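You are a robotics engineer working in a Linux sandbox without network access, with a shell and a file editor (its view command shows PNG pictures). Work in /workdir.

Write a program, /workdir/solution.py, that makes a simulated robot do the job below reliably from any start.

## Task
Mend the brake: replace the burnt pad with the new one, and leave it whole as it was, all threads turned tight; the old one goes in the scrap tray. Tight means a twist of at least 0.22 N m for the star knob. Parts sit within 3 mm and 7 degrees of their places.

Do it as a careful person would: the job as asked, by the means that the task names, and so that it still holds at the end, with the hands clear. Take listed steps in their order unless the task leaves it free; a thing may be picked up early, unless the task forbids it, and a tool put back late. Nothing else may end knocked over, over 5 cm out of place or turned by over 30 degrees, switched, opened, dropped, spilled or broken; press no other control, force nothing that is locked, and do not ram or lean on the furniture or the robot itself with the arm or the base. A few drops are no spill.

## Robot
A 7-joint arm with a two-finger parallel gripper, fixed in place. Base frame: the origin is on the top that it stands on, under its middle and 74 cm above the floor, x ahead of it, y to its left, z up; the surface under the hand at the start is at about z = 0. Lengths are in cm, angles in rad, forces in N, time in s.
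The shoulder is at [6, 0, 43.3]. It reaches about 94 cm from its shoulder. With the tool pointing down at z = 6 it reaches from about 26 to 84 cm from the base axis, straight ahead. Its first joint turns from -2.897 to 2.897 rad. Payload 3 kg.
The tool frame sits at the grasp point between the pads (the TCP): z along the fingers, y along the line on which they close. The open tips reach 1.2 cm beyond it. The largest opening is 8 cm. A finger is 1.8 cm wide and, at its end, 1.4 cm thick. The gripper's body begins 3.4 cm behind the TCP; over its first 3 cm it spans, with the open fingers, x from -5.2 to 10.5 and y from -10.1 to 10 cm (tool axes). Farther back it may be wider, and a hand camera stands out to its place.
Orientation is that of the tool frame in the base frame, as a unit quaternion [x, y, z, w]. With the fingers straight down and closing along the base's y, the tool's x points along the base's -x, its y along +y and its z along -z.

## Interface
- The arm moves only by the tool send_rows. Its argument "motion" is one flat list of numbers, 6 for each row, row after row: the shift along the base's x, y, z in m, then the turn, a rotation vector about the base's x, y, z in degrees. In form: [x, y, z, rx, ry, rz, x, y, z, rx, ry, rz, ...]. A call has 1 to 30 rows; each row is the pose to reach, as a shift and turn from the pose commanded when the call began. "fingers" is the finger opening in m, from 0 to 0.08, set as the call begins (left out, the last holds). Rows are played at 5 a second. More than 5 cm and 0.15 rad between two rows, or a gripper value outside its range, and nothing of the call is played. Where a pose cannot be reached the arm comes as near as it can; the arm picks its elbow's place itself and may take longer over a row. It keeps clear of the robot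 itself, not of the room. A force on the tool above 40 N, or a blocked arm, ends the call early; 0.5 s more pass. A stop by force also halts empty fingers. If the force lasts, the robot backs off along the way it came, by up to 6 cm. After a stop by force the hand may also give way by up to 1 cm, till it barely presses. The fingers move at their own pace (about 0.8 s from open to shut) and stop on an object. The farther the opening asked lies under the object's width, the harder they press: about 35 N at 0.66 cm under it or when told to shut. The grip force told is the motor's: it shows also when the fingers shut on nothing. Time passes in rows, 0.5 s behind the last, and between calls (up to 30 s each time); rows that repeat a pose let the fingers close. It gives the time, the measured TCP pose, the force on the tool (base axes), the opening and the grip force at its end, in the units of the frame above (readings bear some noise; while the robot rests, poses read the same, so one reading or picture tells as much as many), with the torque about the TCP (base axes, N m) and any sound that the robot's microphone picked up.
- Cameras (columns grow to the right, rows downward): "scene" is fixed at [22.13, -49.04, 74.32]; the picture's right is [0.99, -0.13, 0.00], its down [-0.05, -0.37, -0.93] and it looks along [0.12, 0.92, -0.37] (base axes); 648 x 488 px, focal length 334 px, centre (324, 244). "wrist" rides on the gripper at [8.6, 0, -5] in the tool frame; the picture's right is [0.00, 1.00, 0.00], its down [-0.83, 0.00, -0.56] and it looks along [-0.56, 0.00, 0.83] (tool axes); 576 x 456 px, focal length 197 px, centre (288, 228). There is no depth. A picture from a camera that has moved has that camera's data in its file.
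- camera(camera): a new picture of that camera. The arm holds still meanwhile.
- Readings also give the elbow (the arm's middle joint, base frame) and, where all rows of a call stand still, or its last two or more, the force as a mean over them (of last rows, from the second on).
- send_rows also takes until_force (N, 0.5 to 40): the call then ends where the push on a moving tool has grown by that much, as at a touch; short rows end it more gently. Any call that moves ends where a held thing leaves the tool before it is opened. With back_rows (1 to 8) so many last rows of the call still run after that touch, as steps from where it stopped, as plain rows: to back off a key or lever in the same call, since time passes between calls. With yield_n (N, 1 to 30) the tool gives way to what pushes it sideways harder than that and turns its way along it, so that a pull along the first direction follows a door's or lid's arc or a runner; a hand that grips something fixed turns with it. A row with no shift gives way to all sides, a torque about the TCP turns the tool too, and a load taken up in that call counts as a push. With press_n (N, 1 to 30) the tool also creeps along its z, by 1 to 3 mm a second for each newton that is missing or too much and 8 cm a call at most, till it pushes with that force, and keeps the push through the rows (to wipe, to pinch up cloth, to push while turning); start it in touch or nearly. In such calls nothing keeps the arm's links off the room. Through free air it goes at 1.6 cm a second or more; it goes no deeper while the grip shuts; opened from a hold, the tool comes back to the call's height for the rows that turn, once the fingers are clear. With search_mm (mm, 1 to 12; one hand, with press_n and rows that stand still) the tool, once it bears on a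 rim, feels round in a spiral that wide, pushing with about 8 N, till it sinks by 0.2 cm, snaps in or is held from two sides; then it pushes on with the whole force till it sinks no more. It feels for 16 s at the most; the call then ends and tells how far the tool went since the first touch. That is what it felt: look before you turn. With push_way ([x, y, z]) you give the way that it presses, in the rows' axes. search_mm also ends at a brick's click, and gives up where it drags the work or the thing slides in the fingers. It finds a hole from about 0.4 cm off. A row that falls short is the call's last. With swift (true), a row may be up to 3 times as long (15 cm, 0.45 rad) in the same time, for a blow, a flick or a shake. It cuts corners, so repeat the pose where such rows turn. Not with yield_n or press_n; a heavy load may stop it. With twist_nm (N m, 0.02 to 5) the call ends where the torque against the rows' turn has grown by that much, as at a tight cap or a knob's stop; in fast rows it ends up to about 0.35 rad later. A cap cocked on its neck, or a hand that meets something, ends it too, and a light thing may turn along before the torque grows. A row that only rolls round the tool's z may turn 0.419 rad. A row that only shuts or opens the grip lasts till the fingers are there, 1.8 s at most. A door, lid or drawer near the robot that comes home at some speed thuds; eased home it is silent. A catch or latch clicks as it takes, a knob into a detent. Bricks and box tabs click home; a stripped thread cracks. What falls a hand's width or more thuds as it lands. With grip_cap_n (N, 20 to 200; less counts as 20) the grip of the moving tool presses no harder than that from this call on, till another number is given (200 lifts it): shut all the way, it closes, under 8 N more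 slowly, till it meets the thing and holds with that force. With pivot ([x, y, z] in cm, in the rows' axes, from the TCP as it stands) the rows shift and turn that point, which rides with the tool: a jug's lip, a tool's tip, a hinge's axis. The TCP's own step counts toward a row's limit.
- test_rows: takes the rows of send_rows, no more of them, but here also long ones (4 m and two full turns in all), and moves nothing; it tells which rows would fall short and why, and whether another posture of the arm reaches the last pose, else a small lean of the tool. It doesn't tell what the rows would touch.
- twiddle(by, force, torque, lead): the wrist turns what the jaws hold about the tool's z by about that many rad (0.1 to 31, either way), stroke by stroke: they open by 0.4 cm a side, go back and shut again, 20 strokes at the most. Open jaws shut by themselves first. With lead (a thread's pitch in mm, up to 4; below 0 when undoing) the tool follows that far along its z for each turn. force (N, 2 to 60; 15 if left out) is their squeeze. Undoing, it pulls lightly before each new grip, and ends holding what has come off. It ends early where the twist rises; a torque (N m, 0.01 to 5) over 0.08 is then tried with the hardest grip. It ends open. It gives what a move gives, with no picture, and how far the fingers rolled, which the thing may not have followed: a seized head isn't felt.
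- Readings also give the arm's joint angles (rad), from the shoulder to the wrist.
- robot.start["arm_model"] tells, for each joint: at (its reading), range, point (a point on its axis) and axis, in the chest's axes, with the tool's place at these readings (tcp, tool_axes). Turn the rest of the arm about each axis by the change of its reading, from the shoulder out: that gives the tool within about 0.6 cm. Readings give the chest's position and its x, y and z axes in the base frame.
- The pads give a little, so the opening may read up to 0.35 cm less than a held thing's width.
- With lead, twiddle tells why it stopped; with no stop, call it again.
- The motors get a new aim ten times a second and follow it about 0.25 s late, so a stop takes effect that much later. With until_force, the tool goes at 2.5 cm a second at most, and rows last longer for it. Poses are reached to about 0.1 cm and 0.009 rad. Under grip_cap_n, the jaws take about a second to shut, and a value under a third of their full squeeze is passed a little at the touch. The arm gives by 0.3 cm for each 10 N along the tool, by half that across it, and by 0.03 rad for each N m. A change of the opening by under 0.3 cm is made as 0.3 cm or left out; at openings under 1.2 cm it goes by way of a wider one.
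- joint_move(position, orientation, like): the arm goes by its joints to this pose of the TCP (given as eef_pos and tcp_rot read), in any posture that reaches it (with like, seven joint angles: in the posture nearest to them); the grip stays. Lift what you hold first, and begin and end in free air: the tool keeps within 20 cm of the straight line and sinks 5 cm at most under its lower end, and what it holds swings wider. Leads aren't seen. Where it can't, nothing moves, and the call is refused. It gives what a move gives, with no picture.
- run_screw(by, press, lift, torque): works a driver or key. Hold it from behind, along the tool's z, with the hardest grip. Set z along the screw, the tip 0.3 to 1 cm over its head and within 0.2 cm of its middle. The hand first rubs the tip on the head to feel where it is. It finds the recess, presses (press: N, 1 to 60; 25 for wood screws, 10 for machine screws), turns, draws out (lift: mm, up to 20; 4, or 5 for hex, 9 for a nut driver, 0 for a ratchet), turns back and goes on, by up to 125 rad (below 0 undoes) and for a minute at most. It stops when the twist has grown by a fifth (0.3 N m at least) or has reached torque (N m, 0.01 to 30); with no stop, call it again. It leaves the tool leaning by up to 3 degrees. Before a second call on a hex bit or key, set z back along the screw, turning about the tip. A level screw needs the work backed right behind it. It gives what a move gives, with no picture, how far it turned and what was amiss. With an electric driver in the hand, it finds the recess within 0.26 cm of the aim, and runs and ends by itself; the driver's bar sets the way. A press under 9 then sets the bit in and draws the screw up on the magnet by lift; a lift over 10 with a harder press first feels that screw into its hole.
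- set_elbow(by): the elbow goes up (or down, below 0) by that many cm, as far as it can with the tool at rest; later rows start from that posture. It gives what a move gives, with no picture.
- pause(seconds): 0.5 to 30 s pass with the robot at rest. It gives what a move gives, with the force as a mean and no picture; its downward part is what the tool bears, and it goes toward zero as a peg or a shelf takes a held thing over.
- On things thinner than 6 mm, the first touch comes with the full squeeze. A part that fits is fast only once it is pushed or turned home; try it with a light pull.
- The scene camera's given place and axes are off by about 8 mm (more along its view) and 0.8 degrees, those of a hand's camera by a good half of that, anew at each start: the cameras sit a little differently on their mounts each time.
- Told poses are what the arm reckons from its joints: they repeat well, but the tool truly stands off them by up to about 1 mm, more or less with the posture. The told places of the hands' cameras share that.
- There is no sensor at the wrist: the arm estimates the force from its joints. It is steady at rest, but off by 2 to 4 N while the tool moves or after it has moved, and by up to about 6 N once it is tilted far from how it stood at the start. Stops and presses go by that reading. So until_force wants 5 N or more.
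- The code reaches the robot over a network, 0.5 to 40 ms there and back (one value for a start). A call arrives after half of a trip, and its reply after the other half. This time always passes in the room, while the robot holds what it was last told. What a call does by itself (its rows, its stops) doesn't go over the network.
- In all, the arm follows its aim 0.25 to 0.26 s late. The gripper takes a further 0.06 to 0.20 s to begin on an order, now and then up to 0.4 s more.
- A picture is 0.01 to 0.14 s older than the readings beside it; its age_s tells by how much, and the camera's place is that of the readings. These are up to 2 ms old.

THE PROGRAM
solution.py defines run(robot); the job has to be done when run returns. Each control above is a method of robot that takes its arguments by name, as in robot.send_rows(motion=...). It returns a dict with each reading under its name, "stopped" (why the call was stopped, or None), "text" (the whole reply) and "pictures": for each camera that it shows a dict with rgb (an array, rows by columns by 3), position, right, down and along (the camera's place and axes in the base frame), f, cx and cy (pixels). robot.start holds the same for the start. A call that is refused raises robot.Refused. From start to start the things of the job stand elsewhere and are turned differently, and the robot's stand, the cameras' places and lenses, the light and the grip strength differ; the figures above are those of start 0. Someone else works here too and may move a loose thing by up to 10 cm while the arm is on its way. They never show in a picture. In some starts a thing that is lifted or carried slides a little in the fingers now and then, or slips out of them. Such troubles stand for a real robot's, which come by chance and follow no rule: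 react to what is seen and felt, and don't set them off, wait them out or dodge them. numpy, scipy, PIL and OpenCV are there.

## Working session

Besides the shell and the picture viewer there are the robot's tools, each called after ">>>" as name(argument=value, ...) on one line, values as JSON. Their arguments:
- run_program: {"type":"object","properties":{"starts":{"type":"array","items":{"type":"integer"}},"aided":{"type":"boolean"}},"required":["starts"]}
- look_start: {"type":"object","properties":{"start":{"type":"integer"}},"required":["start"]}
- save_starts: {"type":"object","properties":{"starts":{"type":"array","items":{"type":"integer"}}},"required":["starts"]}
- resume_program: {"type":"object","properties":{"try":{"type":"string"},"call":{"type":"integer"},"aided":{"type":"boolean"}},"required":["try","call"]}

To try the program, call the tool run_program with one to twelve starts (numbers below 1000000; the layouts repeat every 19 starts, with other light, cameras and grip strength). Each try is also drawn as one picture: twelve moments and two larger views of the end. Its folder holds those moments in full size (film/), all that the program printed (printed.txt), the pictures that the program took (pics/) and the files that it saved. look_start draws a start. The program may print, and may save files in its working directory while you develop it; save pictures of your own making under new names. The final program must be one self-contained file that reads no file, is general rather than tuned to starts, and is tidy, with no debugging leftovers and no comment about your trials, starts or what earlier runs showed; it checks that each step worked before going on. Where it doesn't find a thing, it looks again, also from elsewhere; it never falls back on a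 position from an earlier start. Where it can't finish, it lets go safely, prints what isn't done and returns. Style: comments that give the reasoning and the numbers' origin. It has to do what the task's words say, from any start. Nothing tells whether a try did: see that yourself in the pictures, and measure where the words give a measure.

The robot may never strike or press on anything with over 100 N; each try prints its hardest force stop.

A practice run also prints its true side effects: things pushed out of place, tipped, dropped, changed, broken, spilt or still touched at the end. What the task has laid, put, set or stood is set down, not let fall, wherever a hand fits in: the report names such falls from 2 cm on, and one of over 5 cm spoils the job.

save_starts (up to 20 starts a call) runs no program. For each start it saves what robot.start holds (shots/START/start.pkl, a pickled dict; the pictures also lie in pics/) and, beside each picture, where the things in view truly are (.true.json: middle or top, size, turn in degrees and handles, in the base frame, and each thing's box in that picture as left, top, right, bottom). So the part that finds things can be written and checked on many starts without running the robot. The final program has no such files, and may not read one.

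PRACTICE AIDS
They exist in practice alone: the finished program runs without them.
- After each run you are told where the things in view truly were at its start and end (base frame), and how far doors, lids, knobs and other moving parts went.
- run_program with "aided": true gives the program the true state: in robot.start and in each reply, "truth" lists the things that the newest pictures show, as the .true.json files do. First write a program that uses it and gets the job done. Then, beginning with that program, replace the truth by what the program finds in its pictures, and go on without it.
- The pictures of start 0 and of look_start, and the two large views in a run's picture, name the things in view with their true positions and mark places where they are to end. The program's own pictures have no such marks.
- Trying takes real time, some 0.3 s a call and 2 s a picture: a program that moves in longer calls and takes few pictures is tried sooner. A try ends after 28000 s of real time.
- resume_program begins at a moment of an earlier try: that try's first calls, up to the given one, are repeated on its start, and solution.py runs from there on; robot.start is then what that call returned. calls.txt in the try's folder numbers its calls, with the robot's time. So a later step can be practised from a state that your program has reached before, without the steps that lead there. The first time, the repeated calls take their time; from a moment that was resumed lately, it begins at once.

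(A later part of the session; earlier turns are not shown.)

View /tmp/o.png

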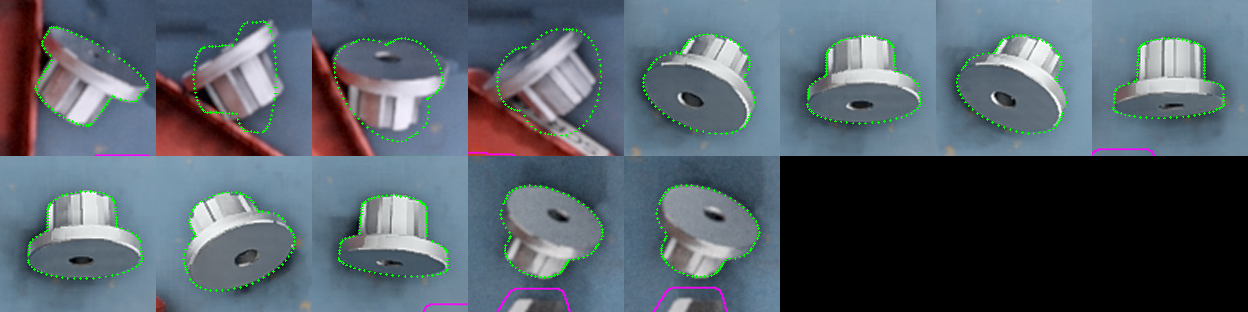

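```bash
cd /workdir; ls; ls dev; cat dev/build.sh; wc -l dev/src/*.py; ls runs | tail -20
```

```text
dev
ov.py
pics
runs
shots
solution.py
start0
build.sh
cam.py
ch.sh
chaos.py
col.py
d7.npy
e1.py
e10.py
e11.py
e2.py
e3.py
e4.py
e5.py
e6.py
e7.py
e8.py
e9.py
ed.py
hz.py
kin.py
lg.sh
lib0.py
mont.py
ortho.py
slips.py
src
t.py
t1.py
t2.py
t20.py
t21.py
t22.py
t23.py
t24.py
t25.py
t26.py
t3.py
t30.py
t31.py
t32.py
t33.py
t34.py
t35.py
t36.py
t37.py
t38.py
t39.py
t4.py
t40.py
t41.py
t42.py
t43.py
t44.py
t45.py
t46.py
t47.py
t48.py
t49.py
t5.py
t6.py
t7.py
tr.sh
wrap.py
x1.py
x2.py
#!/bin/bash
cd /workdir; cat dev/src/*.py > solution.py
[ "$1" = clean ] || cat dev/wrap.py >> solution.py
[ "$1" = chaos ] && cat dev/chaos.py >> solution.py
python3 -c "import ast;ast.parse(open('solution.py').read())" && wc -l solution.py
  139 dev/src/1_shapes.py
  349 dev/src/2_vision.py
  262 dev/src/3_arm.py
  162 dev/src/4_bench.py
  890 dev/src/5_job.py
 1802 total
064_start2068
064_start2069
064_start2070
064_start2071
064_start2072
064_start2073
064_start2074
064_start2075
064_start2076
065_start2075
066_start2077
066_start2078
066_start2079
066_start2080
066_start2081
066_start2082
066_start2083
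066_start2084
066_start2085
066_start2086
```

```bash
cd /workdir; cat dev/src/1_shapes.py dev/src/2_vision.py
```

```text
"""Mend the reel brake: swap the burnt pad for the new one and build the stack up again.

From the top the spindle carries the star knob, the spring, the thrust ring, the hub and the
pad. The first four are taken off and stood on the bench, the burnt pad goes to the scrap tray,
the new pad goes on, and the four return in reverse order; the knob is screwed down to a torque.

Everything is found with the wrist camera, by fitting the outlines of known shapes. Every loose
thing is looked at just before it is taken, and again in the hand before it is put anywhere.

Lengths are in cm, angles in rad, forces in N. A pose is a 4 x 4 matrix in the base frame.
"""
from collections import Counter
from dataclasses import dataclass, replace

import cv2
import numpy as np
from scipy.optimize import least_squares
from scipy.spatial import cKDTree
from scipy.spatial.transform import Rotation

DEG = np.pi / 180
UP = np.array([0.0, 0.0, 1.0])


class Trouble(Exception):
    """A step did not work out; it may be tried again after a fresh look."""


# ---------------------------------------------------------------------------------------------
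# Geometry
# ---------------------------------------------------------------------------------------------

def turn(vector):
    return Rotation.from_rotvec(vector).as_matrix()


def frame(position, rotation):
    pose = np.eye(4)
    pose[:3, :3], pose[:3, 3] = rotation, position
    return pose


def upright(xy, z, yaw):
    return frame([xy[0], xy[1], z], turn(yaw * UP))


def apply(pose, points):
    return np.asarray(points) @ pose[:3, :3].T + pose[:3, 3]


def heading(yaw):
    return np.array([np.cos(yaw), np.sin(yaw), 0.0])


def wrap(angle, period=2 * np.pi):
    return (angle + period / 2) % period - period / 2


def yaw_of(pose):
    return np.arctan2(pose[1, 0], pose[0, 0])


def tilt_of(pose):
    return np.arccos(np.clip(pose[2, 2], -1, 1))


def gap(a, b):
    """Level distance between two points."""
    return float(np.hypot(a[0] - b[0], a[1] - b[1]))


# ---------------------------------------------------------------------------------------------
# The things. Their sizes were measured in close pictures and between the jaws.
# ---------------------------------------------------------------------------------------------

def circle(radius, count=48):
    angle = np.arange(count) * 2 * np.pi / count
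    return radius * np.c_[np.cos(angle), np.sin(angle)]


def rectangle(length, width, corner, count=30):
    """Outline of a rectangle whose corners are cut off by `corner`."""
    sides = []
    for k, (out, along) in enumerate([(length, width), (width, length)] * 2):
        side = np.c_[np.full(count, out / 2), np.linspace(-1, 1, count) * (along / 2 - corner)]
        sides.append(side @ turn(k * 90 * DEG * UP)[:2, :2].T)
    return np.vstack(sides)


def star():
    """The knob: six lobes of radius 2.4, two of them on its y axis, between V notches."""
    angle = np.arange(90) * 4 * DEG
    radius = np.minimum(2.4, 1.8 + 0.6 * abs(wrap(angle, 60 * DEG)) / (14 * DEG))
    return radius[:, None] * circle(1, 90)


@dataclass(eq=False)
class Shape:
    """A pile of flat slabs about the z axis, with the origin in the middle of the underside."""
    name: str
    colour: str
    slabs: list                 # (outline, lowest z, highest z)
    hole: np.ndarray = None     # outline of the hole that runs through all slabs
    period: float = 0.0         # the turn about z after which it looks the same; 0 if round
    rests: tuple = (0.0,)       # tilts of its axis at which it can lie on the bench
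    seat: float = 0.0           # height of its underside in the finished brake
    width: float = 0.0          # its width between the jaws
    grip: float = 0.0           # height of the lowest finger corner over its underside

    def __post_init__(self):
        self.points = np.vstack([np.c_[outline, np.full(len(outline), z)]
                                 for outline, low, high in self.slabs for z in (low, high)])
        self.height = self.points[:, 2].max()
        self.radius = np.hypot(*self.points[:, :2].T).max()
        self.extent = self.points[:, :2].max(0)     # half its length and width
        self.middle = self.height / 2 * UP


SQUARE_HOLE = rectangle(1.9, 1.9, 0.1, 8)
KNOB = Shape("star knob", "red", [(circle(1.1, 24), 0, 1.0), (star(), 1.0, 2.5)], circle(0.55, 16),
             60 * DEG, (0, 40 * DEG, 90 * DEG, 180 * DEG), seat=11.4, width=4.8, grip=0.8)
SPRING = Shape("spring", "coil", [(circle(1.0), 0, 3.2), (circle(1.16), 0.2, 3.0)],
               rests=(0, 90 * DEG), seat=8.2, width=2.4, grip=0.6)
RING = Shape("thrust ring", "yellow", [(circle(1.6), 0, 0.9)], circle(0.66, 24),
             rests=(0, 90 * DEG), seat=7.3, width=3.2, grip=0.12)
HUB = Shape("hub", "grey", [(circle(2.9), 0, 0.8), (circle(1.87), 0.8, 3.4)], circle(0.68, 24),
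            rests=(0, 111 * DEG, 180 * DEG), seat=3.9, width=3.8, grip=1.1)
NEW_PAD = Shape("new pad", "tan", [(circle(2.9), 0, 0.9)], SQUARE_HOLE, 90 * DEG,
                rests=(0, 90 * DEG), seat=3.0, width=5.8, grip=0.12)
OLD_PAD = replace(NEW_PAD, name="burnt pad", colour="black", slabs=[(circle(2.85), 0, 0.8)],
                  hole=None, period=0.0)    # its hole is as dark as the rest
PLATE = Shape("brake", "green", [(rectangle(14, 9, 0.4), 0, 1.0)], period=180 * DEG)
TRAY = Shape("scrap tray", "red", [(rectangle(14, 11, 1.2), 0, 3.0)], period=180 * DEG)

TRAY_FLOOR, TRAY_WALL = 0.3, 0.6
BOSS_RADIUS, SPINDLE_RADIUS, SPINDLE_TOP = 2.45, 0.6, 12.7
SPINDLE = Shape("spindle", "grey", [(circle(BOSS_RADIUS), PLATE.height, OLD_PAD.seat),
                                    (circle(SPINDLE_RADIUS), OLD_PAD.seat, SPINDLE_TOP)])


# ---------------------------------------------------------------------------------------------
# Seeing
# ---------------------------------------------------------------------------------------------

def finger_blocks(opening):
    """The corners, in the tool frame, of each finger's tip and of its shank, which slants outward."""
    tip = [(0.0, 1.2), (1.5, 1.2), (1.6, -0.9), (0.0, -0.9)]
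    shank = [(0.3, -0.8), (1.6, -0.2), (2.9, -2.4), (2.9, -3.6), (0.9, -3.6)]
    return [np.array([[x, side * (opening / 2 + y), z] for x in (-0.9, 0.9) for y, z in profile])
            for side in (-1, 1) for profile in (tip, shank)]


def disc(radius):
    return cv2.getStructuringElement(cv2.MORPH_ELLIPSE, (2 * radius + 1, 2 * radius + 1))


def sample(image, uv):
    """The image at fractional pixel positions; zero outside it."""
    flat = np.clip(np.nan_to_num(uv), -1e4, 1e4).reshape(len(uv), -1, 2).astype(np.float32)
    values = cv2.remap(image.astype(np.float32), flat, None, cv2.INTER_LINEAR)
    return values.reshape(uv.shape[:-1] + image.shape[2:])


def camera_pose(picture):
    axes = np.column_stack([picture[key] for key in ("right", "down", "along")])
    return frame(picture["position"], Rotation.from_matrix(axes).as_matrix())


def colour_ratios(rgb):
    """Log of red and of blue over green, which stay the same in the arm's deep shadow, and the brightness."""
    smooth = cv2.GaussianBlur(np.asarray(rgb, np.float32), (0, 0), 0.6) + 2
    return np.log(smooth[..., 0] / smooth[..., 1]), np.log(smooth[..., 2] / smooth[..., 1]), smooth.max(2)


def bench_offset(red, blue, light, least=0.3):
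    """How far the bench's ratios lie off their usual values; bench is what is bluer than `least`."""
    bench = (blue - red > least) & (light > 50)
    if bench.mean() < 0.1:
        return np.zeros(2)
    return np.array([np.median(red[bench]) + 0.32, np.median(blue[bench]) - 0.22])


def colour_cast(rgb):
    """The camera's cast, from a picture with much bench in it. The first, lax pass allows for a warm one."""
    red, blue, light = colour_ratios(rgb)
    rough = bench_offset(red, blue, light, 0.1)
    return rough + bench_offset(red - rough[0], blue - rough[1], light)


class View:
    """One wrist picture, sorted into colours, with the camera's place."""

    def __init__(self, picture, hand, opening, mount_error, cast):
        self.rgb = np.asarray(picture["rgb"], np.float32)
        self.focal, self.centre = picture["f"], np.array([picture["cx"], picture["cy"]])
        self.told = camera_pose(picture)
        self.correct(mount_error)
        self.clear = self._beside_hand(hand, opening)
        self.colours = self._sort_colours(cast)

    def correct(self, error):
        self.pose = self.told @ frame(error[:3], turn(error[3:]))
        self.eye = self.pose[:3, 3]

    def project(self, points):
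        local = (np.asarray(points) - self.eye) @ self.pose[:3, :3]
        return local[..., :2] / np.maximum(local[..., 2:], 0.1) * self.focal + self.centre

    def ground(self, uv, z):
        """Where the rays through these pixels meet the level z."""
        flat = (np.asarray(uv, float) - self.centre) / self.focal
        rays = np.concatenate([flat, np.ones_like(flat[..., :1])], -1) @ self.pose[:3, :3].T
        return self.eye + rays * (z - self.eye[2]) / np.minimum(rays[..., 2:], -0.01)

    def _beside_hand(self, hand, opening):
        covered = np.zeros(self.rgb.shape[:2], np.uint8)
        covered[int(self.project(apply(hand, [2.1, 0, -3.4]))[1]) - 4:] = 1     # the hand's body
        for block in finger_blocks(opening):
            cv2.fillConvexPoly(covered, cv2.convexHull(np.int32(self.project(apply(hand, block)))), 1)
        return cv2.dilate(covered, disc(3)) == 0

    def _sort_colours(self, cast):
        """A mask for each colour, after a white balance on the bench, which fills much of every picture.

        The camera's `cast` does most of that, and this picture the rest. The ratios (red, blue) are
        then: bench (-0.32, 0.22), plate (-0.16, -0.13), knob and tray (1.1, -0.1), new pad
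        (0.3, -0.5), brass and spring (0.3, -1.3), hub and burnt pad (0, 0).
        """
        red, blue, light = colour_ratios(self.rgb)
        rest = bench_offset(red - cast[0], blue - cast[1], light)
        shift = np.float32(cast + np.clip(rest, [-0.1, -0.07], [0.1, 0.07]))
        red, blue = red - shift[0], blue - shift[1]
        self.warmth = red - blue
        lit = light > 14
        # Highlights pale the brass, up to plain white; dark shadows look brown.
        pale, glare = np.clip((light - 150) / 100, 0, 1), self.rgb[..., :2].min(2) > 244
        bench = (self.warmth < -0.27) & (blue > 0.05)
        green = (red < -0.05) & (red + blue < -0.14) & (blue <= 0.05)
        crimson = (red > 0.27) & (blue > -0.55 * red)      # gloss pales the knob's top to pink
        golden = (red > 0.03 - 0.2 * pale ** 2) & ~crimson & lit
        grey = ~bench & ~green & (self.warmth < 0.3)
        masks = {"blue": bench & lit, "green": green & lit, "red": crimson & lit,
                 "tan": golden & (blue < np.where(light > 60, -0.18 + 0.08 * pale, -0.45)),
                 "yellow": golden & (blue < np.where(light > 90, -0.3 + 0.27 * pale, -0.7)) | glare,
                 "grey": grey & (light > 22), "black": ~bench & ~green & (self.warmth < 0.85),
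                 "lit": lit}
        # The spring's bore and the gaps between its turns are black.
        enclosed = cv2.morphologyEx(np.uint8(masks["yellow"]), cv2.MORPH_CLOSE, disc(20)) > 0
        masks["coil"] = masks["yellow"] | enclosed & ((light < 25) | ~bench & ~green)
        # The flat face of a toppled hub mirrors the bench, only paler.
        mirrored = cv2.morphologyEx(np.uint8(bench & (self.warmth > -0.47)), cv2.MORPH_OPEN, disc(2)) > 0
        masks["mirror"] = mirrored | ~bench & ~green & (self.warmth < 0.5) & (light > 22)
        return {name: mask & self.clear for name, mask in masks.items()}

    def mask(self, shape, tilt):
        return self.colours["mirror" if shape is HUB and np.sin(tilt) > 0.5 else shape.colour]

    def silhouette(self, shape, pose):
        def prism(outline, low, high):
            return [np.int32(np.clip(self.project(apply(pose, np.c_[outline, np.full(len(outline), z)])),
                                     -4000, 4000) * 16) for z in (low, high)]

        mask = np.zeros(self.clear.shape, np.uint8)
        for slab in shape.slabs:
            low, high = prism(*slab)
            for face in [low, high, *np.stack([low, high, np.roll(high, 1, 0), np.roll(low, 1, 0)], 1)]:
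                cv2.fillPoly(mask, [face], 1, shift=4)
        if shape.hole is not None:
            ends = [cv2.fillPoly(np.zeros_like(mask), [end], 1, shift=4)
                    for end in prism(shape.hole, 0, shape.height)]
            mask &= 1 - (ends[0] & ends[1])
        return mask

    def fill(self, shape, pose):
        """The share of the shape's visible silhouette that has its colour."""
        seen = (cv2.erode(self.silhouette(shape, pose), disc(1)) > 0) & self.clear
        return self.mask(shape, tilt_of(pose))[seen].sum() / max(20, seen.sum())

    def covers(self, shape, pose):
        """True if most of the shape would be in the picture, and not behind the hand."""
        return sample(self.clear, self.project(apply(pose, shape.points))).mean() > 0.6

    def _outline(self, shape, pose):
        """Points of the shape that lie on its silhouette, and their outward normals in the picture."""
        eye = apply(np.linalg.inv(pose), self.eye)
        walls = list(shape.slabs)
        if shape.hole is not None:
            walls.append((shape.hole[::-1], 0, shape.height))
        points, tangents = [], []
        for outline, low, high in walls:
            along = np.roll(outline, -1, 0) - np.roll(outline, 1, 0)
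            faces_eye = ((eye[:2] - outline) * along[:, ::-1]) @ [1, -1] > 0
            for z, cap_faces_eye in ((low, eye[2] < low), (high, eye[2] > high)):
                rim = faces_eye != cap_faces_eye
                points += [[x, y, z] for x, y in outline[rim]]
                tangents += [[x, y, 0] for x, y in along[rim]]
            for x, y in outline[faces_eye != np.roll(faces_eye, 1)]:
                heights = np.arange(low + 0.2, high - 0.1, 0.2)
                points += [[x, y, z] for z in heights]
                tangents += [UP] * len(heights)
        points, tangents = np.array(points), np.array(tangents)
        uv = self.project(apply(pose, points))
        normals = (self.project(apply(pose, points + 0.01 * tangents)) - uv)[:, ::-1] * [1, -1]
        normals /= np.linalg.norm(normals, axis=1, keepdims=True) + 1e-9
        mask = self.silhouette(shape, pose)
        side = sample(mask, uv - 2 * normals) - sample(mask, uv + 2 * normals)
        keep = (abs(side) > 0.6) & (sample(self.clear, uv) > 0.99)
        return points[keep], (normals * np.sign(side)[:, None])[keep]

    def _edges(self, mask, uv, normals, reach):
        """Along each normal: how far off the mask ends, and whether it ends there at all."""
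        steps = np.arange(-reach - 3, reach + 3.1, 0.5)
        lines = uv[:, None] + normals[:, None] * steps[:, None]
        total = np.cumsum(sample(mask, lines), 1)
        drop = (2 * total[:, 6:-6] - total[:, :-12] - total[:, 12:]) / 6
        offsets = steps[6:-6] + 0.25
        best = np.argmax(drop - 0.2 * abs(offsets) / reach, 1)
        found = drop[np.arange(len(uv)), best] > 0.5
        # Blur moves a colour border toward its darker side; the steepest change marks the edge.
        fine = offsets[best, None] + np.arange(-2, 2.1, 0.5)
        profile = sample(self.rgb, uv[:, None] + normals[:, None] * fine[..., None])
        change = np.linalg.norm(profile[:, 2:] - profile[:, :-2], axis=2) ** 4 + 1e-6
        offset = (change * fine[:, 1:-1]).sum(1) / change.sum(1)
        return offset, found & (sample(self.clear, uv + normals * (offset[:, None] + 1.5)) > 0.99)

    def match(self, shape, pose, reach):
        """Pair the shape's outline with edges at most `reach` pixels away.

        Returns which points found one, and a function that gives their misses for any pose.
        """
        points, normals = self._outline(shape, pose)
        if len(points) < 12:
            return np.zeros(12, bool), lambda trial: np.zeros(12)
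        uv = self.project(apply(pose, points))
        offset, found = self._edges(self.mask(shape, tilt_of(pose)), uv, normals, reach)
        return found, lambda trial: ((self.project(apply(trial, points)) - uv) * normals).sum(1) - offset

    def blobs(self, shape, tilt):
        """Patches of the shape's colour and about its size, with bench, plate or tray round them."""
        ground = self.colours["blue"] | self.colours["green"] | self.colours["red"]
        mask = cv2.morphologyEx(np.uint8(self.mask(shape, tilt)), cv2.MORPH_OPEN, disc(1))
        count, labels, stats, centres = cv2.connectedComponentsWithStats(
            cv2.morphologyEx(mask, cv2.MORPH_CLOSE, disc(2)))
        for k in range(1, count):
            ray = self.ground(centres[k], shape.height / 2) - self.eye
            depth = ray @ self.pose[:3, 2]
            area = stats[k, cv2.CC_STAT_AREA] * (depth / self.focal) ** 3 * self.focal / -ray[2]
            if stats[k, cv2.CC_STAT_AREA] < 25 or not 0.5 < area / shape.radius ** 2 < 14:
                continue
            blob = np.uint8(labels == k)
            around = (cv2.dilate(blob, disc(8)) > cv2.dilate(blob, disc(3))) & self.colours["lit"]
            if around.any() and ground[around].mean() > 0.4:
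                yield blob, centres[k]

    def overlap(self, shape, pose, blob):
        mask = self.silhouette(shape, pose) & self.clear
        return (mask & blob).sum() / max(1, (mask | blob).sum())

    def spin(self, shape, pose):
        """The part turned about its own axis so that the square hole or the lobes match best."""
        vote = np.where(self.colours[shape.colour], 1, -1) * self.clear
        turned = [pose @ upright((0, 0), 0, yaw)
                  for yaw in np.linspace(-shape.period / 2, shape.period / 2, 12, endpoint=False)]
        for trial in turned:    # a toppled knob rolls on its lobes
            trial[2, 3] += apply(pose, shape.points)[:, 2].min() - apply(trial, shape.points)[:, 2].min()
        return max(turned, key=lambda trial: (self.silhouette(shape, trial) * vote).sum())

    def find(self, shape, floor=lambda point: 0.0):
        """Every place where the shape seems to rest, as (quality, pose), the best first."""
        finds = []
        for tilt in shape.rests:
            for blob, centre in self.blobs(shape, tilt):
                guesses = []
                for yaw in np.arange(0, 2 * np.pi if np.sin(tilt) > 0.01 else 0.1, 20 * DEG):
                    rotation = turn(yaw * UP) @ turn([0, tilt, 0])
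                    lift = floor(self.ground(centre, 1.0)) - (shape.points @ rotation[2]).min()
                    middle = rotation @ shape.points.mean(0)
                    guesses.append(frame(self.ground(centre, lift + middle[2]) - middle, rotation))
                pose = max(guesses, key=lambda guess: self.overlap(shape, guess, blob))
                pose, support = fit([self], shape, pose, RESTING)
                if shape.period:
                    pose, support = fit([self], shape, self.spin(shape, pose), RESTING, reaches=(4, 3, 2))
                finds.append((support * self.overlap(shape, pose, blob), pose))
        return sorted(finds, key=lambda find: -find[0])

    def scan(self, shape):
        """The best place for the plate or the tray, as (quality, pose).

        These are often partly hidden, and the leaflet shows drawings of the brake. So the test is
        a template: the thing's colour inside its outline, and bare bench all round it.
        """
        x, y = np.meshgrid(*[np.arange(-70, 70, 0.5) + self.eye[k] for k in (0, 1)])
        uv = self.project(np.dstack([x, y, np.full_like(x, shape.height)]))
        own, bench = sample(self.colours[shape.colour], uv), sample(self.colours["blue"], uv)
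        near = np.dstack(np.meshgrid(*[np.arange(-12, 12.1, 0.5)] * 2))
        best = (0.0, np.eye(4))
        for yaw in np.arange(0, np.pi, 10 * DEG):
            out = (abs(near @ turn(yaw * UP)[:2, :2]) - shape.extent).max(2)
            inside, around = (np.float32(zone / zone.sum()) for zone in (out < 0, (out > 0.7) & (out < 2.5)))
            match = cv2.filter2D(own, -1, inside) * cv2.filter2D(bench, -1, around)
            k = np.unravel_index(match.argmax(), match.shape)
            if match[k] > best[0]:
                best = (match[k], upright((x[k], y[k]), 0, yaw))
        pose, support = fit([self], shape, best[1], RESTING)
        return best[0] * support, pose

    def specks(self):
        """The middles of the small paint specks on the bench, in pixels."""
        usual = cv2.medianBlur(np.uint8(np.clip(self.warmth * 100 + 128, 0, 255)), 15)
        excess = cv2.GaussianBlur(self.warmth, (0, 0), 0.8) - (usual - 128.0) / 100
        bench = cv2.erode(cv2.medianBlur(np.uint8(self.colours["blue"]), 15), disc(7))
        count, labels, stats, _ = cv2.connectedComponentsWithStats(np.uint8(excess > 0.13) & bench)
        rows, columns = np.indices(labels.shape)
        weight, u, v = (np.bincount(labels.ravel(), ((excess - 0.11) * factor).ravel(), count)[1:]
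                        for factor in (1, columns, rows))
        size = stats[1:, cv2.CC_STAT_AREA]
        return (np.c_[u, v] / weight[:, None])[(size > 2) & (size < 120)]


# How far a guess may be off: shifts along and turns about the level axes ahead, left and up.
RESTING = np.array([2.0, 2.0, 0.0, 0.0, 0.0, 0.5])
LEANING = np.array([2.0, 2.0, 1.0, 0.3, 0.3, 0.5])
IN_HAND = np.array([0.4, 0.2, 0.3, 0.0, 0.08, 0.1])
ON_SPINDLE = np.array([0.1, 0.1, 0.5, 0.0, 0.0, 0.5])


def fit(views, shape, guess, freedom, yaw=0.0, reaches=(10, 5, 3, 2)):
    """Move the guessed pose till the shape's outline lies on the edges in all the views.

    Returns the pose and the share of the outline that found its edge. `yaw` is what "ahead" means
    for `freedom`; `reaches` are the search ranges of the rounds, in pixels.
    """
    axes, middle = turn(yaw * UP), apply(guess, shape.middle)
    if not shape.period and np.sin(tilt_of(guess)) < 0.2:
        freedom = freedom * [1, 1, 1, 1, 1, 0]

    def moved(change):
        shift, rotation = axes @ (change * freedom)[:3], turn(axes @ (change * freedom)[3:])
        return frame(middle + shift - rotation @ middle, rotation) @ guess

    def misses(change):
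        return np.concatenate([miss(moved(change)) for _, miss in matches])

    change = np.zeros(6)
    for reach in reaches:
        matches = [view.match(shape, moved(change), reach) for view in views]
        found = np.concatenate([found for found, _ in matches])
        slopes = np.column_stack([(misses(change + 0.01 * k) - misses(change)) / 0.01 for k in np.eye(6)])
        for _ in range(4):
            errors = misses(change)
            # Neighbouring points err alike, so each counts as if it were 2 pixels uncertain.
            weighted = slopes.T * found / (1 + (errors / (0.35 * reach)) ** 2) / 2 ** 2
            change = change - np.linalg.solve(weighted @ slopes + np.eye(6), weighted @ errors + change)
    return moved(change), float(np.mean(found & (abs(misses(change)) < 1.5)))


def calibrate(views):
    """How the camera sits off its told place: the error that makes all views agree on the specks.

    Returns the error (shift and turn in the camera's axes) and the number of specks that agree.
    """
    specks = [view.specks() for view in views]
    owner = np.concatenate([np.full(len(s), k) for k, s in enumerate(specks)])
    expected = np.array([0.5] * 3 + [0.01] * 3)     # about 5 mm and half a degree, as specified

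    def on_bench(error):
        for view in views:
            view.correct(error)
        return np.vstack([view.ground(s, 0.0) for view, s in zip(views, specks)])

    def misses(error):
        points = on_bench(error)
        return ((points[a] - points[b])[:, :2] / pixel[:, None]).ravel()

    error, agreeing = np.zeros(6), 0
    for radius in (2.0, 1.5, 1.0, 0.7, 0.5, 0.3, 0.3):
        points = on_bench(error)
        distance = np.linalg.norm(points - np.array([view.eye for view in views])[owner], axis=1)
        a, b = cKDTree(points).query_pairs(radius, output_type="ndarray").T
        useful = (owner[a] != owner[b]) & (np.maximum(distance[a], distance[b]) < 65)
        a, b = a[useful], b[useful]
        pixel = np.hypot(distance[a], distance[b]) / views[0].focal
        error = least_squares(lambda e: np.r_[misses(e), 0.3 * e / expected], error, x_scale=expected,
                              loss="cauchy", f_scale=1.5 * radius).x
        agreeing = int(np.sum(np.hypot(*misses(error).reshape(-1, 2).T) < 0.6))
    on_bench(error)
    return error, agreeing
```

```bash
cd /workdir; cat dev/src/3_arm.py dev/src/4_bench.py
```

```text
# ---------------------------------------------------------------------------------------------
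# Moving. A stance is (x, y, z, yaw, pitch): the jaws always close along a level line. With a
# pitch the hand leans toward heading(yaw), which brings its camera over the grasp point.
# ---------------------------------------------------------------------------------------------

SHOULDER = np.array([6.0, 0.0])
MID_TWIST = 45 * DEG    # the yaw, from the arm's bearing, that centres the last joint
WRIST_RADIUS = 6.0


def hand_poses(stances):
    flat = np.reshape(stances, (-1, 5))
    poses = np.tile(np.eye(4), (len(flat), 1, 1))
    poses[:, :3, :3] = Rotation.from_euler("ZY", flat[:, 3:]).as_matrix() * [-1, 1, -1]
    poses[:, :3, 3] = flat[:, :3]
    return poses.reshape(np.shape(stances)[:-1] + (4, 4))


def raised(stance, by):
    return stance + np.array([0, 0, by, 0, 0])


def at_height(stance, z):
    return raised(stance, z - stance[2])


def bearing(point):
    return np.arctan2(point[..., 1] - SHOULDER[1], point[..., 0] - SHOULDER[0])


def twist(stance):
    return MID_TWIST + wrap(stance[..., 3] - bearing(stance) - MID_TWIST)


def between(start, end, step=3.0, eased=True, bulge=0.0):
    """Rows from one stance to another: round the shoulder, and never past the last joint's stop.

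    `bulge` is how far the middle of the way swings outward.
    """
    a, b = (np.array([bearing(s), gap(s, SHOULDER), s[2], twist(s), s[4]]) for s in (start, end))
    change = b - a
    length = np.linalg.norm([change[0] * max(a[1], b[1]), abs(change[1]) + 3 * abs(bulge), change[2]])
    rows = max(length / step, np.hypot(change[0] + change[3], change[4]) / 0.12)
    share = np.linspace(0, 1, int(rows * (1.5 if eased else 1)) + 2)[1:]
    share = share ** 2 * (3 - 2 * share) if eased else share
    angle, radius, z, spin, pitch = (a + np.outer(share, change)).T
    radius += bulge * np.sin(np.pi * share)
    return np.c_[SHOULDER + radius[:, None] * np.c_[np.cos(angle), np.sin(angle)], z, angle + spin, pitch]


def way(start, goal, z, bulge, ramps):
    """Rows up to the height z, across, and down to the goal: straight up and down, or by ramps."""
    if not ramps:
        rise, fall = at_height(start, z), at_height(goal, z)
        return np.vstack([between(start, rise), between(rise, fall, bulge=bulge), between(fall, goal)])
    path = between(start, goal, 2.5, bulge=bulge)
    slopes = [end[2] + np.hypot(*(path - end)[:, :2].T) for end in (start, goal)]
    path[:, 2] = np.maximum(path[:, 2], np.minimum(z, np.minimum(*slopes)))
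    return path


class Arm:
    """The robot's readings, its moves and its kinematics."""

    GRIP_FORCE = 35     # ten times the weight of the hub, the heaviest part
    HIGH = 44           # a swing by the joints sinks 5 cm at most, so the hand clears the leaflet
    TOUCH = 6           # just above what the force estimate drifts by in motion

    def __init__(self, robot):
        self.robot = robot
        self.read(robot.start)
        picture = robot.start["pictures"]["wrist"]
        self.cast = colour_cast(picture["rgb"])     # the hand starts over the bench
        self.mount = np.linalg.inv(self.pose) @ camera_pose(picture)
        self.mount_error = np.zeros(6)
        model = robot.start["arm_model"]
        chest = frame(robot.start["chest position"], np.transpose(robot.start["chest axes"]))
        self.rest, self.limits = np.array(model["at"]), np.array(model["range"])
        self.pivots, self.axes = apply(chest, model["point"]), np.array(model["axis"]) @ chest[:3, :3].T
        self.tool = chest @ frame(model["tcp"], np.transpose(model["tool_axes"]))
        self.limits[3, 0] = 0.47    # the elbow's angle with the arm at full stretch

    def read(self, reply):
        self.pose = frame(reply["eef_pos"], Rotation.from_quat(reply["tcp_rot"]).as_matrix())
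        self.opening, self.stopped = reply["gripper_width"], reply["stopped"] or ""
        self.joints = np.array(reply["joint angles"])
        return reply

    @property
    def stance(self):
        yaw = np.arctan2(-self.pose[0, 1], self.pose[1, 1])
        return np.r_[self.pose[:3, 3], yaw, np.arctan2(-self.pose[:3, 2] @ heading(yaw), -self.pose[2, 2])]

    @property
    def empty(self):
        """The jaws are shut farther than any part allows; the bare spindle is 1.2 cm thick."""
        return self.opening < 1.6

    @property
    def tangled(self):
        """The upper arm or the forearm has rolled over; from there, few rows can be followed."""
        return abs(self.joints[2]) > 1.6 or abs(self.joints[4]) > 2.2

    def look(self):
        picture = self.robot.camera(camera="wrist")["pictures"]["wrist"]
        self.pose = camera_pose(picture) @ np.linalg.inv(self.mount)
        return View(picture, self.pose, self.opening, self.mount_error, self.cast)

    def _rows(self, path):
        """Rows count from the pose as measured, so tracking errors do not add up."""
        poses = hand_poses(path)
        turns = Rotation.from_matrix(poses[:, :3, :3] @ self.pose[:3, :3].T).as_rotvec() / DEG
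        return np.c_[(poses[:, :3, 3] - self.pose[:3, 3]) / 100, turns].ravel().tolist()

    def can_follow(self, path):
        few = path[np.unique(np.linspace(0, len(path) - 1, 30).round().astype(int))]
        return "would fall short" not in self.robot.test_rows(motion=self._rows(few))

    def follow(self, path, **options):
        """Play the rows. True if they ran through, False if the touch asked for ended them."""
        path = np.vstack([path, path[-1]])
        for rows in np.array_split(path, len(path) // 24 + 1):    # each under half a turn
            if "leant on" in self.read(self.robot.send_rows(motion=self._rows(rows), **options))["text"]:
                raise Trouble("the arm touched something")
            if "as much as was asked" in self.stopped:
                return False
            if self.stopped:
                raise Trouble(self.stopped)
            miss = np.linalg.inv(self.pose) @ hand_poses(rows[-1])
            if np.linalg.norm(miss[:3, 3]) > 1.0 or tilt_of(miss) > 6 * DEG:
                raise Trouble("the arm fell short of its goal")
        return True

    def go(self, stance, step=3.0):
        self.follow(between(self.stance, stance, step))

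    def try_rows(self, stance):
        path = between(self.stance, stance)
        return self.can_follow(path) and self.follow(path)

    def _swing(self, pose, joints):
        """Go by the joints to this pose, in the posture nearest to those. True if that was done."""
        orientation = Rotation.from_matrix(pose[:3, :3]).as_quat()
        try:
            self.read(self.robot.joint_move(position=pose[:3, 3].tolist(), orientation=orientation.tolist(),
                                            like=[float(angle) for angle in joints]))
        except self.robot.Refused:
            return False
        return not self.stopped

    def face(self, angle):
        """From high up, swing to look outward on this bearing, with the elbow up and the wrist unwound.

        Rows cannot always get back to that posture. True if the hand got there, one way or the other.
        """
        stance = np.r_[np.r_[SHOULDER, self.HIGH] + 40 * heading(angle), angle, 0]
        return self._swing(hand_poses(stance), [angle, -0.45, 0, 2.5, 0, 1.1, 0]) or self.try_rows(stance)

    def unhook(self):
        """A forearm that lies behind the mast cannot come back: stretch, and go on round till it is free."""
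        for onward in np.array([0, 30, 30, 30, 30, 30]) * DEG:
            start = self.stance
            goal = np.r_[SHOULDER, self.HIGH] + 52 * heading(bearing(start) + onward)
            path = np.linspace(start, np.r_[goal, start[3] + onward, 0], 11)
            if not (self.can_follow(path) and self.follow(path)) or self.face(60 * DEG):
                break

    def untangle(self):
        """Get out of a posture that bars rows: lift by shoulder and elbow alone, then swing the rest back."""
        angle = bearing(self.stance)
        goal = np.r_[SHOULDER, self.HIGH] + np.clip(gap(self.stance, SHOULDER), 40, 60) * heading(angle)

        def bent(change):
            return self.joints + [0, change[0], 0, change[1], 0, 0, 0]

        def tool(change):
            return self._chain(bent(change)[None])[0][0]

        change = least_squares(lambda change: tool(change)[:3, 3] - goal, [-0.5, 0.0]).x
        if self._swing(tool(change), bent(change)):
            self.face(angle)

    def feel(self, stance, step, force=TOUCH):
        """Move till something is touched; True if the stance was reached untouched.

        The stop takes a quarter second, so `step`, the length of a row, sets how hard it lands.
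        """
        return self.follow(between(self.stance, stance, step, eased=False), until_force=force)

    def feel_round(self):
        """Press down lightly and spiral, till the held part drops over what it has caught on."""
        self.read(self.robot.send_rows(motion=[0.0] * 12, press_n=8, search_mm=3, push_way=[0, 0, -1]))
        if self.empty:
            raise Trouble("the part left the jaws")

    def set_jaws(self, opening):
        self.read(self.robot.send_rows(motion=[0.0] * 6 * (3 if opening else 6),
                                       fingers=min(opening, 8.0) / 100, grip_cap_n=self.GRIP_FORCE))

    def roll(self, angle, **options):
        """Turn the hand about the vertical, on the spot."""
        yaws = np.linspace(0, angle, int(abs(angle) / 0.12) + 2)
        self.follow(self.stance + np.outer(yaws, [0, 0, 0, 1, 0]), **options)

    def nudge(self, degrees):
        """Turn a little about the vertical, and return the torque about it."""
        rows = [0, 0, 0, 0, 0, degrees / 2, 0, 0, 0, 0, 0, degrees]
        return self.read(self.robot.send_rows(motion=rows))["wrist_torque"][2]

    def twiddle(self, **settings):
        return self.read(self.robot.twiddle(**settings))["fingers rolled"]

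    def lift_elbow(self):
        """The third joint is near zero with the elbow on top; the arm does not return there by itself."""
        if abs(self.joints[2]) > 0.25:
            self.read(self.robot.set_elbow(by=20))

    def unwind(self):
        """Twiddling leaves the last joint near a stop and the elbow swung out: bring both back."""
        wound = wrap(twist(self.stance) + self.joints[6]) - self.joints[6] - MID_TWIST
        self.roll(-wound)
        self.lift_elbow()

    def _chain(self, joints):
        """For many postures at once: the tool's poses, and each joint's pivot and axis."""
        turns = turn((self.axes * (joints - self.rest)[..., None]).reshape(-1, 3)).reshape(-1, 7, 3, 3)
        links = np.tile(np.eye(4), (len(joints), 7, 1, 1))
        links[..., :3, :3] = turns
        links[..., :3, 3] = self.pivots - np.einsum("njab,jb->nja", turns, self.pivots)
        for k in range(1, 7):
            links[:, k] = links[:, k - 1] @ links[:, k]
        pivots = np.einsum("njab,jb->nja", links[..., :3, :3], self.pivots) + links[..., :3, 3]
        return links[:, 6] @ self.tool, pivots, np.einsum("njab,jb->nja", links[..., :3, :3], self.axes)

    def postures(self, stances):
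        """For the elbow-up posture at each stance: the joints' least distance from a stop, and the
        middles of balls of radius WRIST_RADIUS that cover the forearm's lower half and the wrist.
        """
        goals, low, high = hand_poses(stances), *self.limits.T
        joints = np.tile([0, 0.4, 0, 2.0, 0, 0.8, 0], (len(stances), 1))
        joints[:, 0], joints[:, 6] = bearing(stances), -twist(stances)
        for k in range(36):
            tools, pivots, axes = self._chain(joints)
            # 30 cm of shift weigh as much as a radian of turn.
            turns = Rotation.from_matrix(goals[:, :3, :3] @ tools[:, :3, :3].swapaxes(1, 2))
            error = np.c_[(goals - tools)[:, :3, 3] / 30, turns.as_rotvec()][..., None]
            slopes = np.dstack([np.cross(axes, tools[:, None, :3, 3] - pivots) / 30, axes])
            inverse = slopes @ np.linalg.inv(slopes.swapaxes(1, 2) @ slopes + 1e-3 * np.eye(6))
            wish = -0.3 * ((2 * joints - low - high) / (high - low)) ** 5 - 0.1 * joints * np.eye(7)[2]
            wish = wish[..., None] * (k < 30)
            change = (wish + inverse @ (error - slopes.swapaxes(1, 2) @ wish))[..., 0]
            change /= np.maximum(1, abs(change).max(1, keepdims=True) / 0.4)
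            joints = np.clip(joints + change, low, high)
        margin = np.minimum(joints - low, high - joints).min(1)
        # The forearm carries the wrist on a cheek, which stands 13 cm out along the sixth axis.
        wrist, forearm = pivots[:, 5], pivots[:, 3] - pivots[:, 5]
        balls = [wrist + share * forearm + out * axes[:, 5]
                 for share, cheek in ((0, 8), (0.2, 7), (0.4, 5)) for out in (0, cheek)]
        return (np.where(np.linalg.norm(error, axis=(1, 2)) < 0.003, margin, -1.0),
                np.stack(balls + [goals[:, :3] @ [0, 0, -21, 1]], 1))


# ---------------------------------------------------------------------------------------------
# What stands where, and how much room the hand has
# ---------------------------------------------------------------------------------------------

BARRED = 1e6    # the cost of a stance that cannot be taken


def skin(x, y, z):
    """Points 1.3 cm apart on the faces of a box."""
    grid = np.stack(np.meshgrid(*[np.linspace(a, b, int((b - a) / 1.3) + 2) for a, b in (x, y, z)]), -1)
    inner = np.zeros(grid.shape[:3], bool)
    inner[1:-1, 1:-1, 1:-1] = True
    return grid[~inner]


HAND_BODY = np.vstack([skin((-2.1, 2.1), (-10.3, 10.3), (-11.0, -3.4)),     # body
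                       skin((-5.2, -2.1), (-1.8, 1.8), (-8.5, -4.5)),       # box on its back
                       skin((7.6, 11.2), (-1.8, 1.8), (-8.8, -4.5)),        # camera
                       skin((2.1, 7.6), (-1.0, 1.0), (-10.5, -7.5)),        # the camera's stalk
                       skin((-4.5, 4.5), (-10.0, 4.5), (-17.0, -11.5))])   # last link


def finger_points(opening):
    return np.vstack([block * share + np.roll(block, 1, 0) * (1 - share)
                      for block in finger_blocks(opening) for share in (1.0, 0.5)])


def pillar(pose, half_sizes, radius, top):
    """An obstacle that rises from the bench: a rectangle grown by a radius, up to `top`."""
    return [*pose[:2, 3], yaw_of(pose), *half_sizes, radius, top]


def shortfall(have, want):
    return np.maximum(0, 1 - have / want) ** 2


class Bench:
    """The known things as pillars, and a map of the bare bench for everything else."""

    STAND = pillar(upright((-2.5, 4.5), 0, 0), (17.5, 17.5), 0, 10.0)   # the robot's own foot plate
    TALL = 28.0     # what is unknown counts as this high: a little over the leaflet
    SPAN = 130      # the map reaches this far from the base, in cells of 1 cm

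    def __init__(self):
        self.plate = self.tray = self.room = self.inland = None
        self.stack = [OLD_PAD, HUB, RING, SPRING, KNOB]     # on the spindle, from below
        self.loose = {}                                     # shape -> pose, for the other parts

    def seat(self, shape):
        return self.plate @ upright((0, 0), shape.seat, 0)

    def floor(self, point):
        """The height of what a part lies on at this point."""
        for pose, shape, z in ((self.plate, PLATE, PLATE.height), (self.tray, TRAY, TRAY_FLOOR)):
            if pose is not None and all(abs(apply(np.linalg.inv(pose), point)[:2]) < shape.extent):
                return z
        return 0.0

    def in_tray(self, shape):
        points = apply(np.linalg.inv(self.tray) @ self.loose[shape], shape.points)
        return bool(np.all(abs(points[:, :2]) < TRAY.extent) and points[:, 2].min() < 1.5)

    def pillars(self, skip=None):
        found = [self.STAND]
        if self.plate is not None:
            found.append(pillar(self.plate, PLATE.extent, 0, PLATE.height))
            found += [pillar(self.plate @ upright((x, y), 0, 0), (0, 0), 0.6, 1.5)      # its bolts
                      for x in (-5.7, 5.7) for y in (-3.2, 3.2)]
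            if skip not in self.stack:
                found.append(pillar(self.plate, (0, 0), BOSS_RADIUS, OLD_PAD.seat))
                # Thickened, so that it cannot pass between the points of the hand's skin.
                found.append(pillar(self.plate, (0, 0), SPINDLE_RADIUS + 0.3, SPINDLE_TOP))
                found += [pillar(self.plate, (0, 0), part.radius, part.seat + part.height)
                          for part in self.stack]
        if self.tray is not None:
            half, wall = TRAY.extent - TRAY_WALL / 2, TRAY_WALL / 2
            found += [pillar(self.tray @ upright(side * half * axis, 0, 0), half * axis[::-1], wall,
                             TRAY.height) for side in (-1, 1) for axis in np.eye(2)]
        for shape, pose in self.loose.items():
            if shape is not skip:
                points, middle = apply(pose, shape.points), apply(pose, shape.middle)
                radius = np.hypot(*(points - middle)[:, :2].T).max()
                found.append(pillar(upright(middle, 0, 0), (0, 0), radius, points[:, 2].max()))
        return np.array(found)

    @staticmethod
    def _beside(points, pillar_):
        """Level distance from a pillar's wall; negative inside."""
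        x, y, yaw, half_length, half_width, radius, _ = np.float32(pillar_)
        dx, dy, cos, sin = points[..., 0] - x, points[..., 1] - y, np.cos(yaw), np.sin(yaw)
        along, across = abs(dx * cos + dy * sin) - half_length, abs(dy * cos - dx * sin) - half_width
        return np.hypot(np.maximum(along, 0), np.maximum(across, 0)) - radius

    def map(self, views):
        """Bench is wherever some view shows blue or a known thing stands; the rest is unknown."""
        x, y = np.meshgrid(*[np.arange(-self.SPAN, self.SPAN + 1.0)] * 2)
        cells = np.dstack([x, y, np.zeros_like(x)])
        bare = np.any([sample(cv2.medianBlur(np.uint8(view.colours["blue"]), 5), view.project(cells)) > 0.5
                       for view in views], 0)
        # The top is convex, so the hull of its blue ends at its edge. Round the stand, blue may be the mast.
        patches, _ = cv2.findContours(np.uint8(bare & (self._beside(cells, self.STAND) > 6)),
                                      cv2.RETR_EXTERNAL, cv2.CHAIN_APPROX_SIMPLE)
        top = cv2.fillConvexPoly(np.zeros(bare.shape, np.uint8),
                                 cv2.convexHull(max(patches, key=cv2.contourArea)), 1)
        self.inland = cv2.distanceTransform(top, cv2.DIST_L2, 5)
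        for known in self.pillars():
            bare |= self._beside(cells, known) < 2.5     # with the strip that it hides or shades
        if self.tray is not None:
            bare |= self._beside(cells, pillar(self.tray, TRAY.extent, 0, 0)) <= 0
        bare = cv2.morphologyEx(np.uint8(bare), cv2.MORPH_CLOSE, disc(3))
        self.room = (cv2.distanceTransform(bare, cv2.DIST_L2, 5)
                     - cv2.distanceTransform(1 - bare, cv2.DIST_L2, 5))

    def block(self, point):
        """Something unknown stands at this point."""
        x, y = np.meshgrid(*[np.arange(-self.SPAN, self.SPAN + 1.0)] * 2)
        self.room = np.minimum(self.room, np.hypot(x - point[0], y - point[1]) + 2)

    def _read(self, chart, points):
        cell = np.clip(np.round(np.asarray(points)[..., :2]).astype(int) + self.SPAN, 0, 2 * self.SPAN)
        return chart[cell[..., 1], cell[..., 0]]

    def room_at(self, points):
        """Level distance to the bench's edge or the nearest unknown thing; negative beyond it."""
        return self._read(self.room, points)

    def inland_at(self, points):
        """Level distance to the bench's edge alone."""
        return self._read(self.inland, points)

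    def brink(self, shape, spots):
        """The cost of having a part over these spots: one that can roll should stay far from the edge."""
        return 3 * shortfall(self.inland_at(spots), 40.0) * (shape in (KNOB, SPRING))

    def crowding(self, shape, spots):
        """The cost of a part coming to lie at these spots: it wants room for the hand all round."""
        return (sum(shortfall(self._beside(spots, p) - shape.radius, 9.0) for p in self.pillars())
                + 4 * shortfall(self.room_at(spots), 22.0) + self.brink(shape, spots))

    def risk(self, points, skip=None, thickness=0.0, anyway=0.0):
        """The cost of each set of points (first axis) coming near things.

        Known things are placed to 2 mm or so and bar a stance that comes closer. The unknown only
        costs, though dearly: much of it is the empty space beyond the bench's edge. `anyway` is
        how much of that cost cannot be avoided.
        """
        cost = np.zeros(len(points))
        low, high = points.min((0, 1)), points.max((0, 1))
        for known in self.pillars(skip):
            reach = np.hypot(*known[3:5]) + known[5] + thickness + 2
            if any(known[:2] < low[:2] - reach) or any(known[:2] > high[:2] + reach):
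                continue
            distance = np.hypot(np.maximum(self._beside(points, known), 0),
                                np.maximum(points[..., 2] - known[6], 0)).min(1) - thickness
            cost += 2 * shortfall(distance, 2.0) + BARRED * (distance < 0.12)
        if self.room is not None:
            room, above = self.room_at(points), points[..., 2] - self.TALL
            distance = np.where((room > 0) & (above > 0), np.hypot(room, above), np.maximum(room, above))
            cost += np.maximum(4 * shortfall(distance.min(1) - thickness, 5.0), anyway)
        return cost
```

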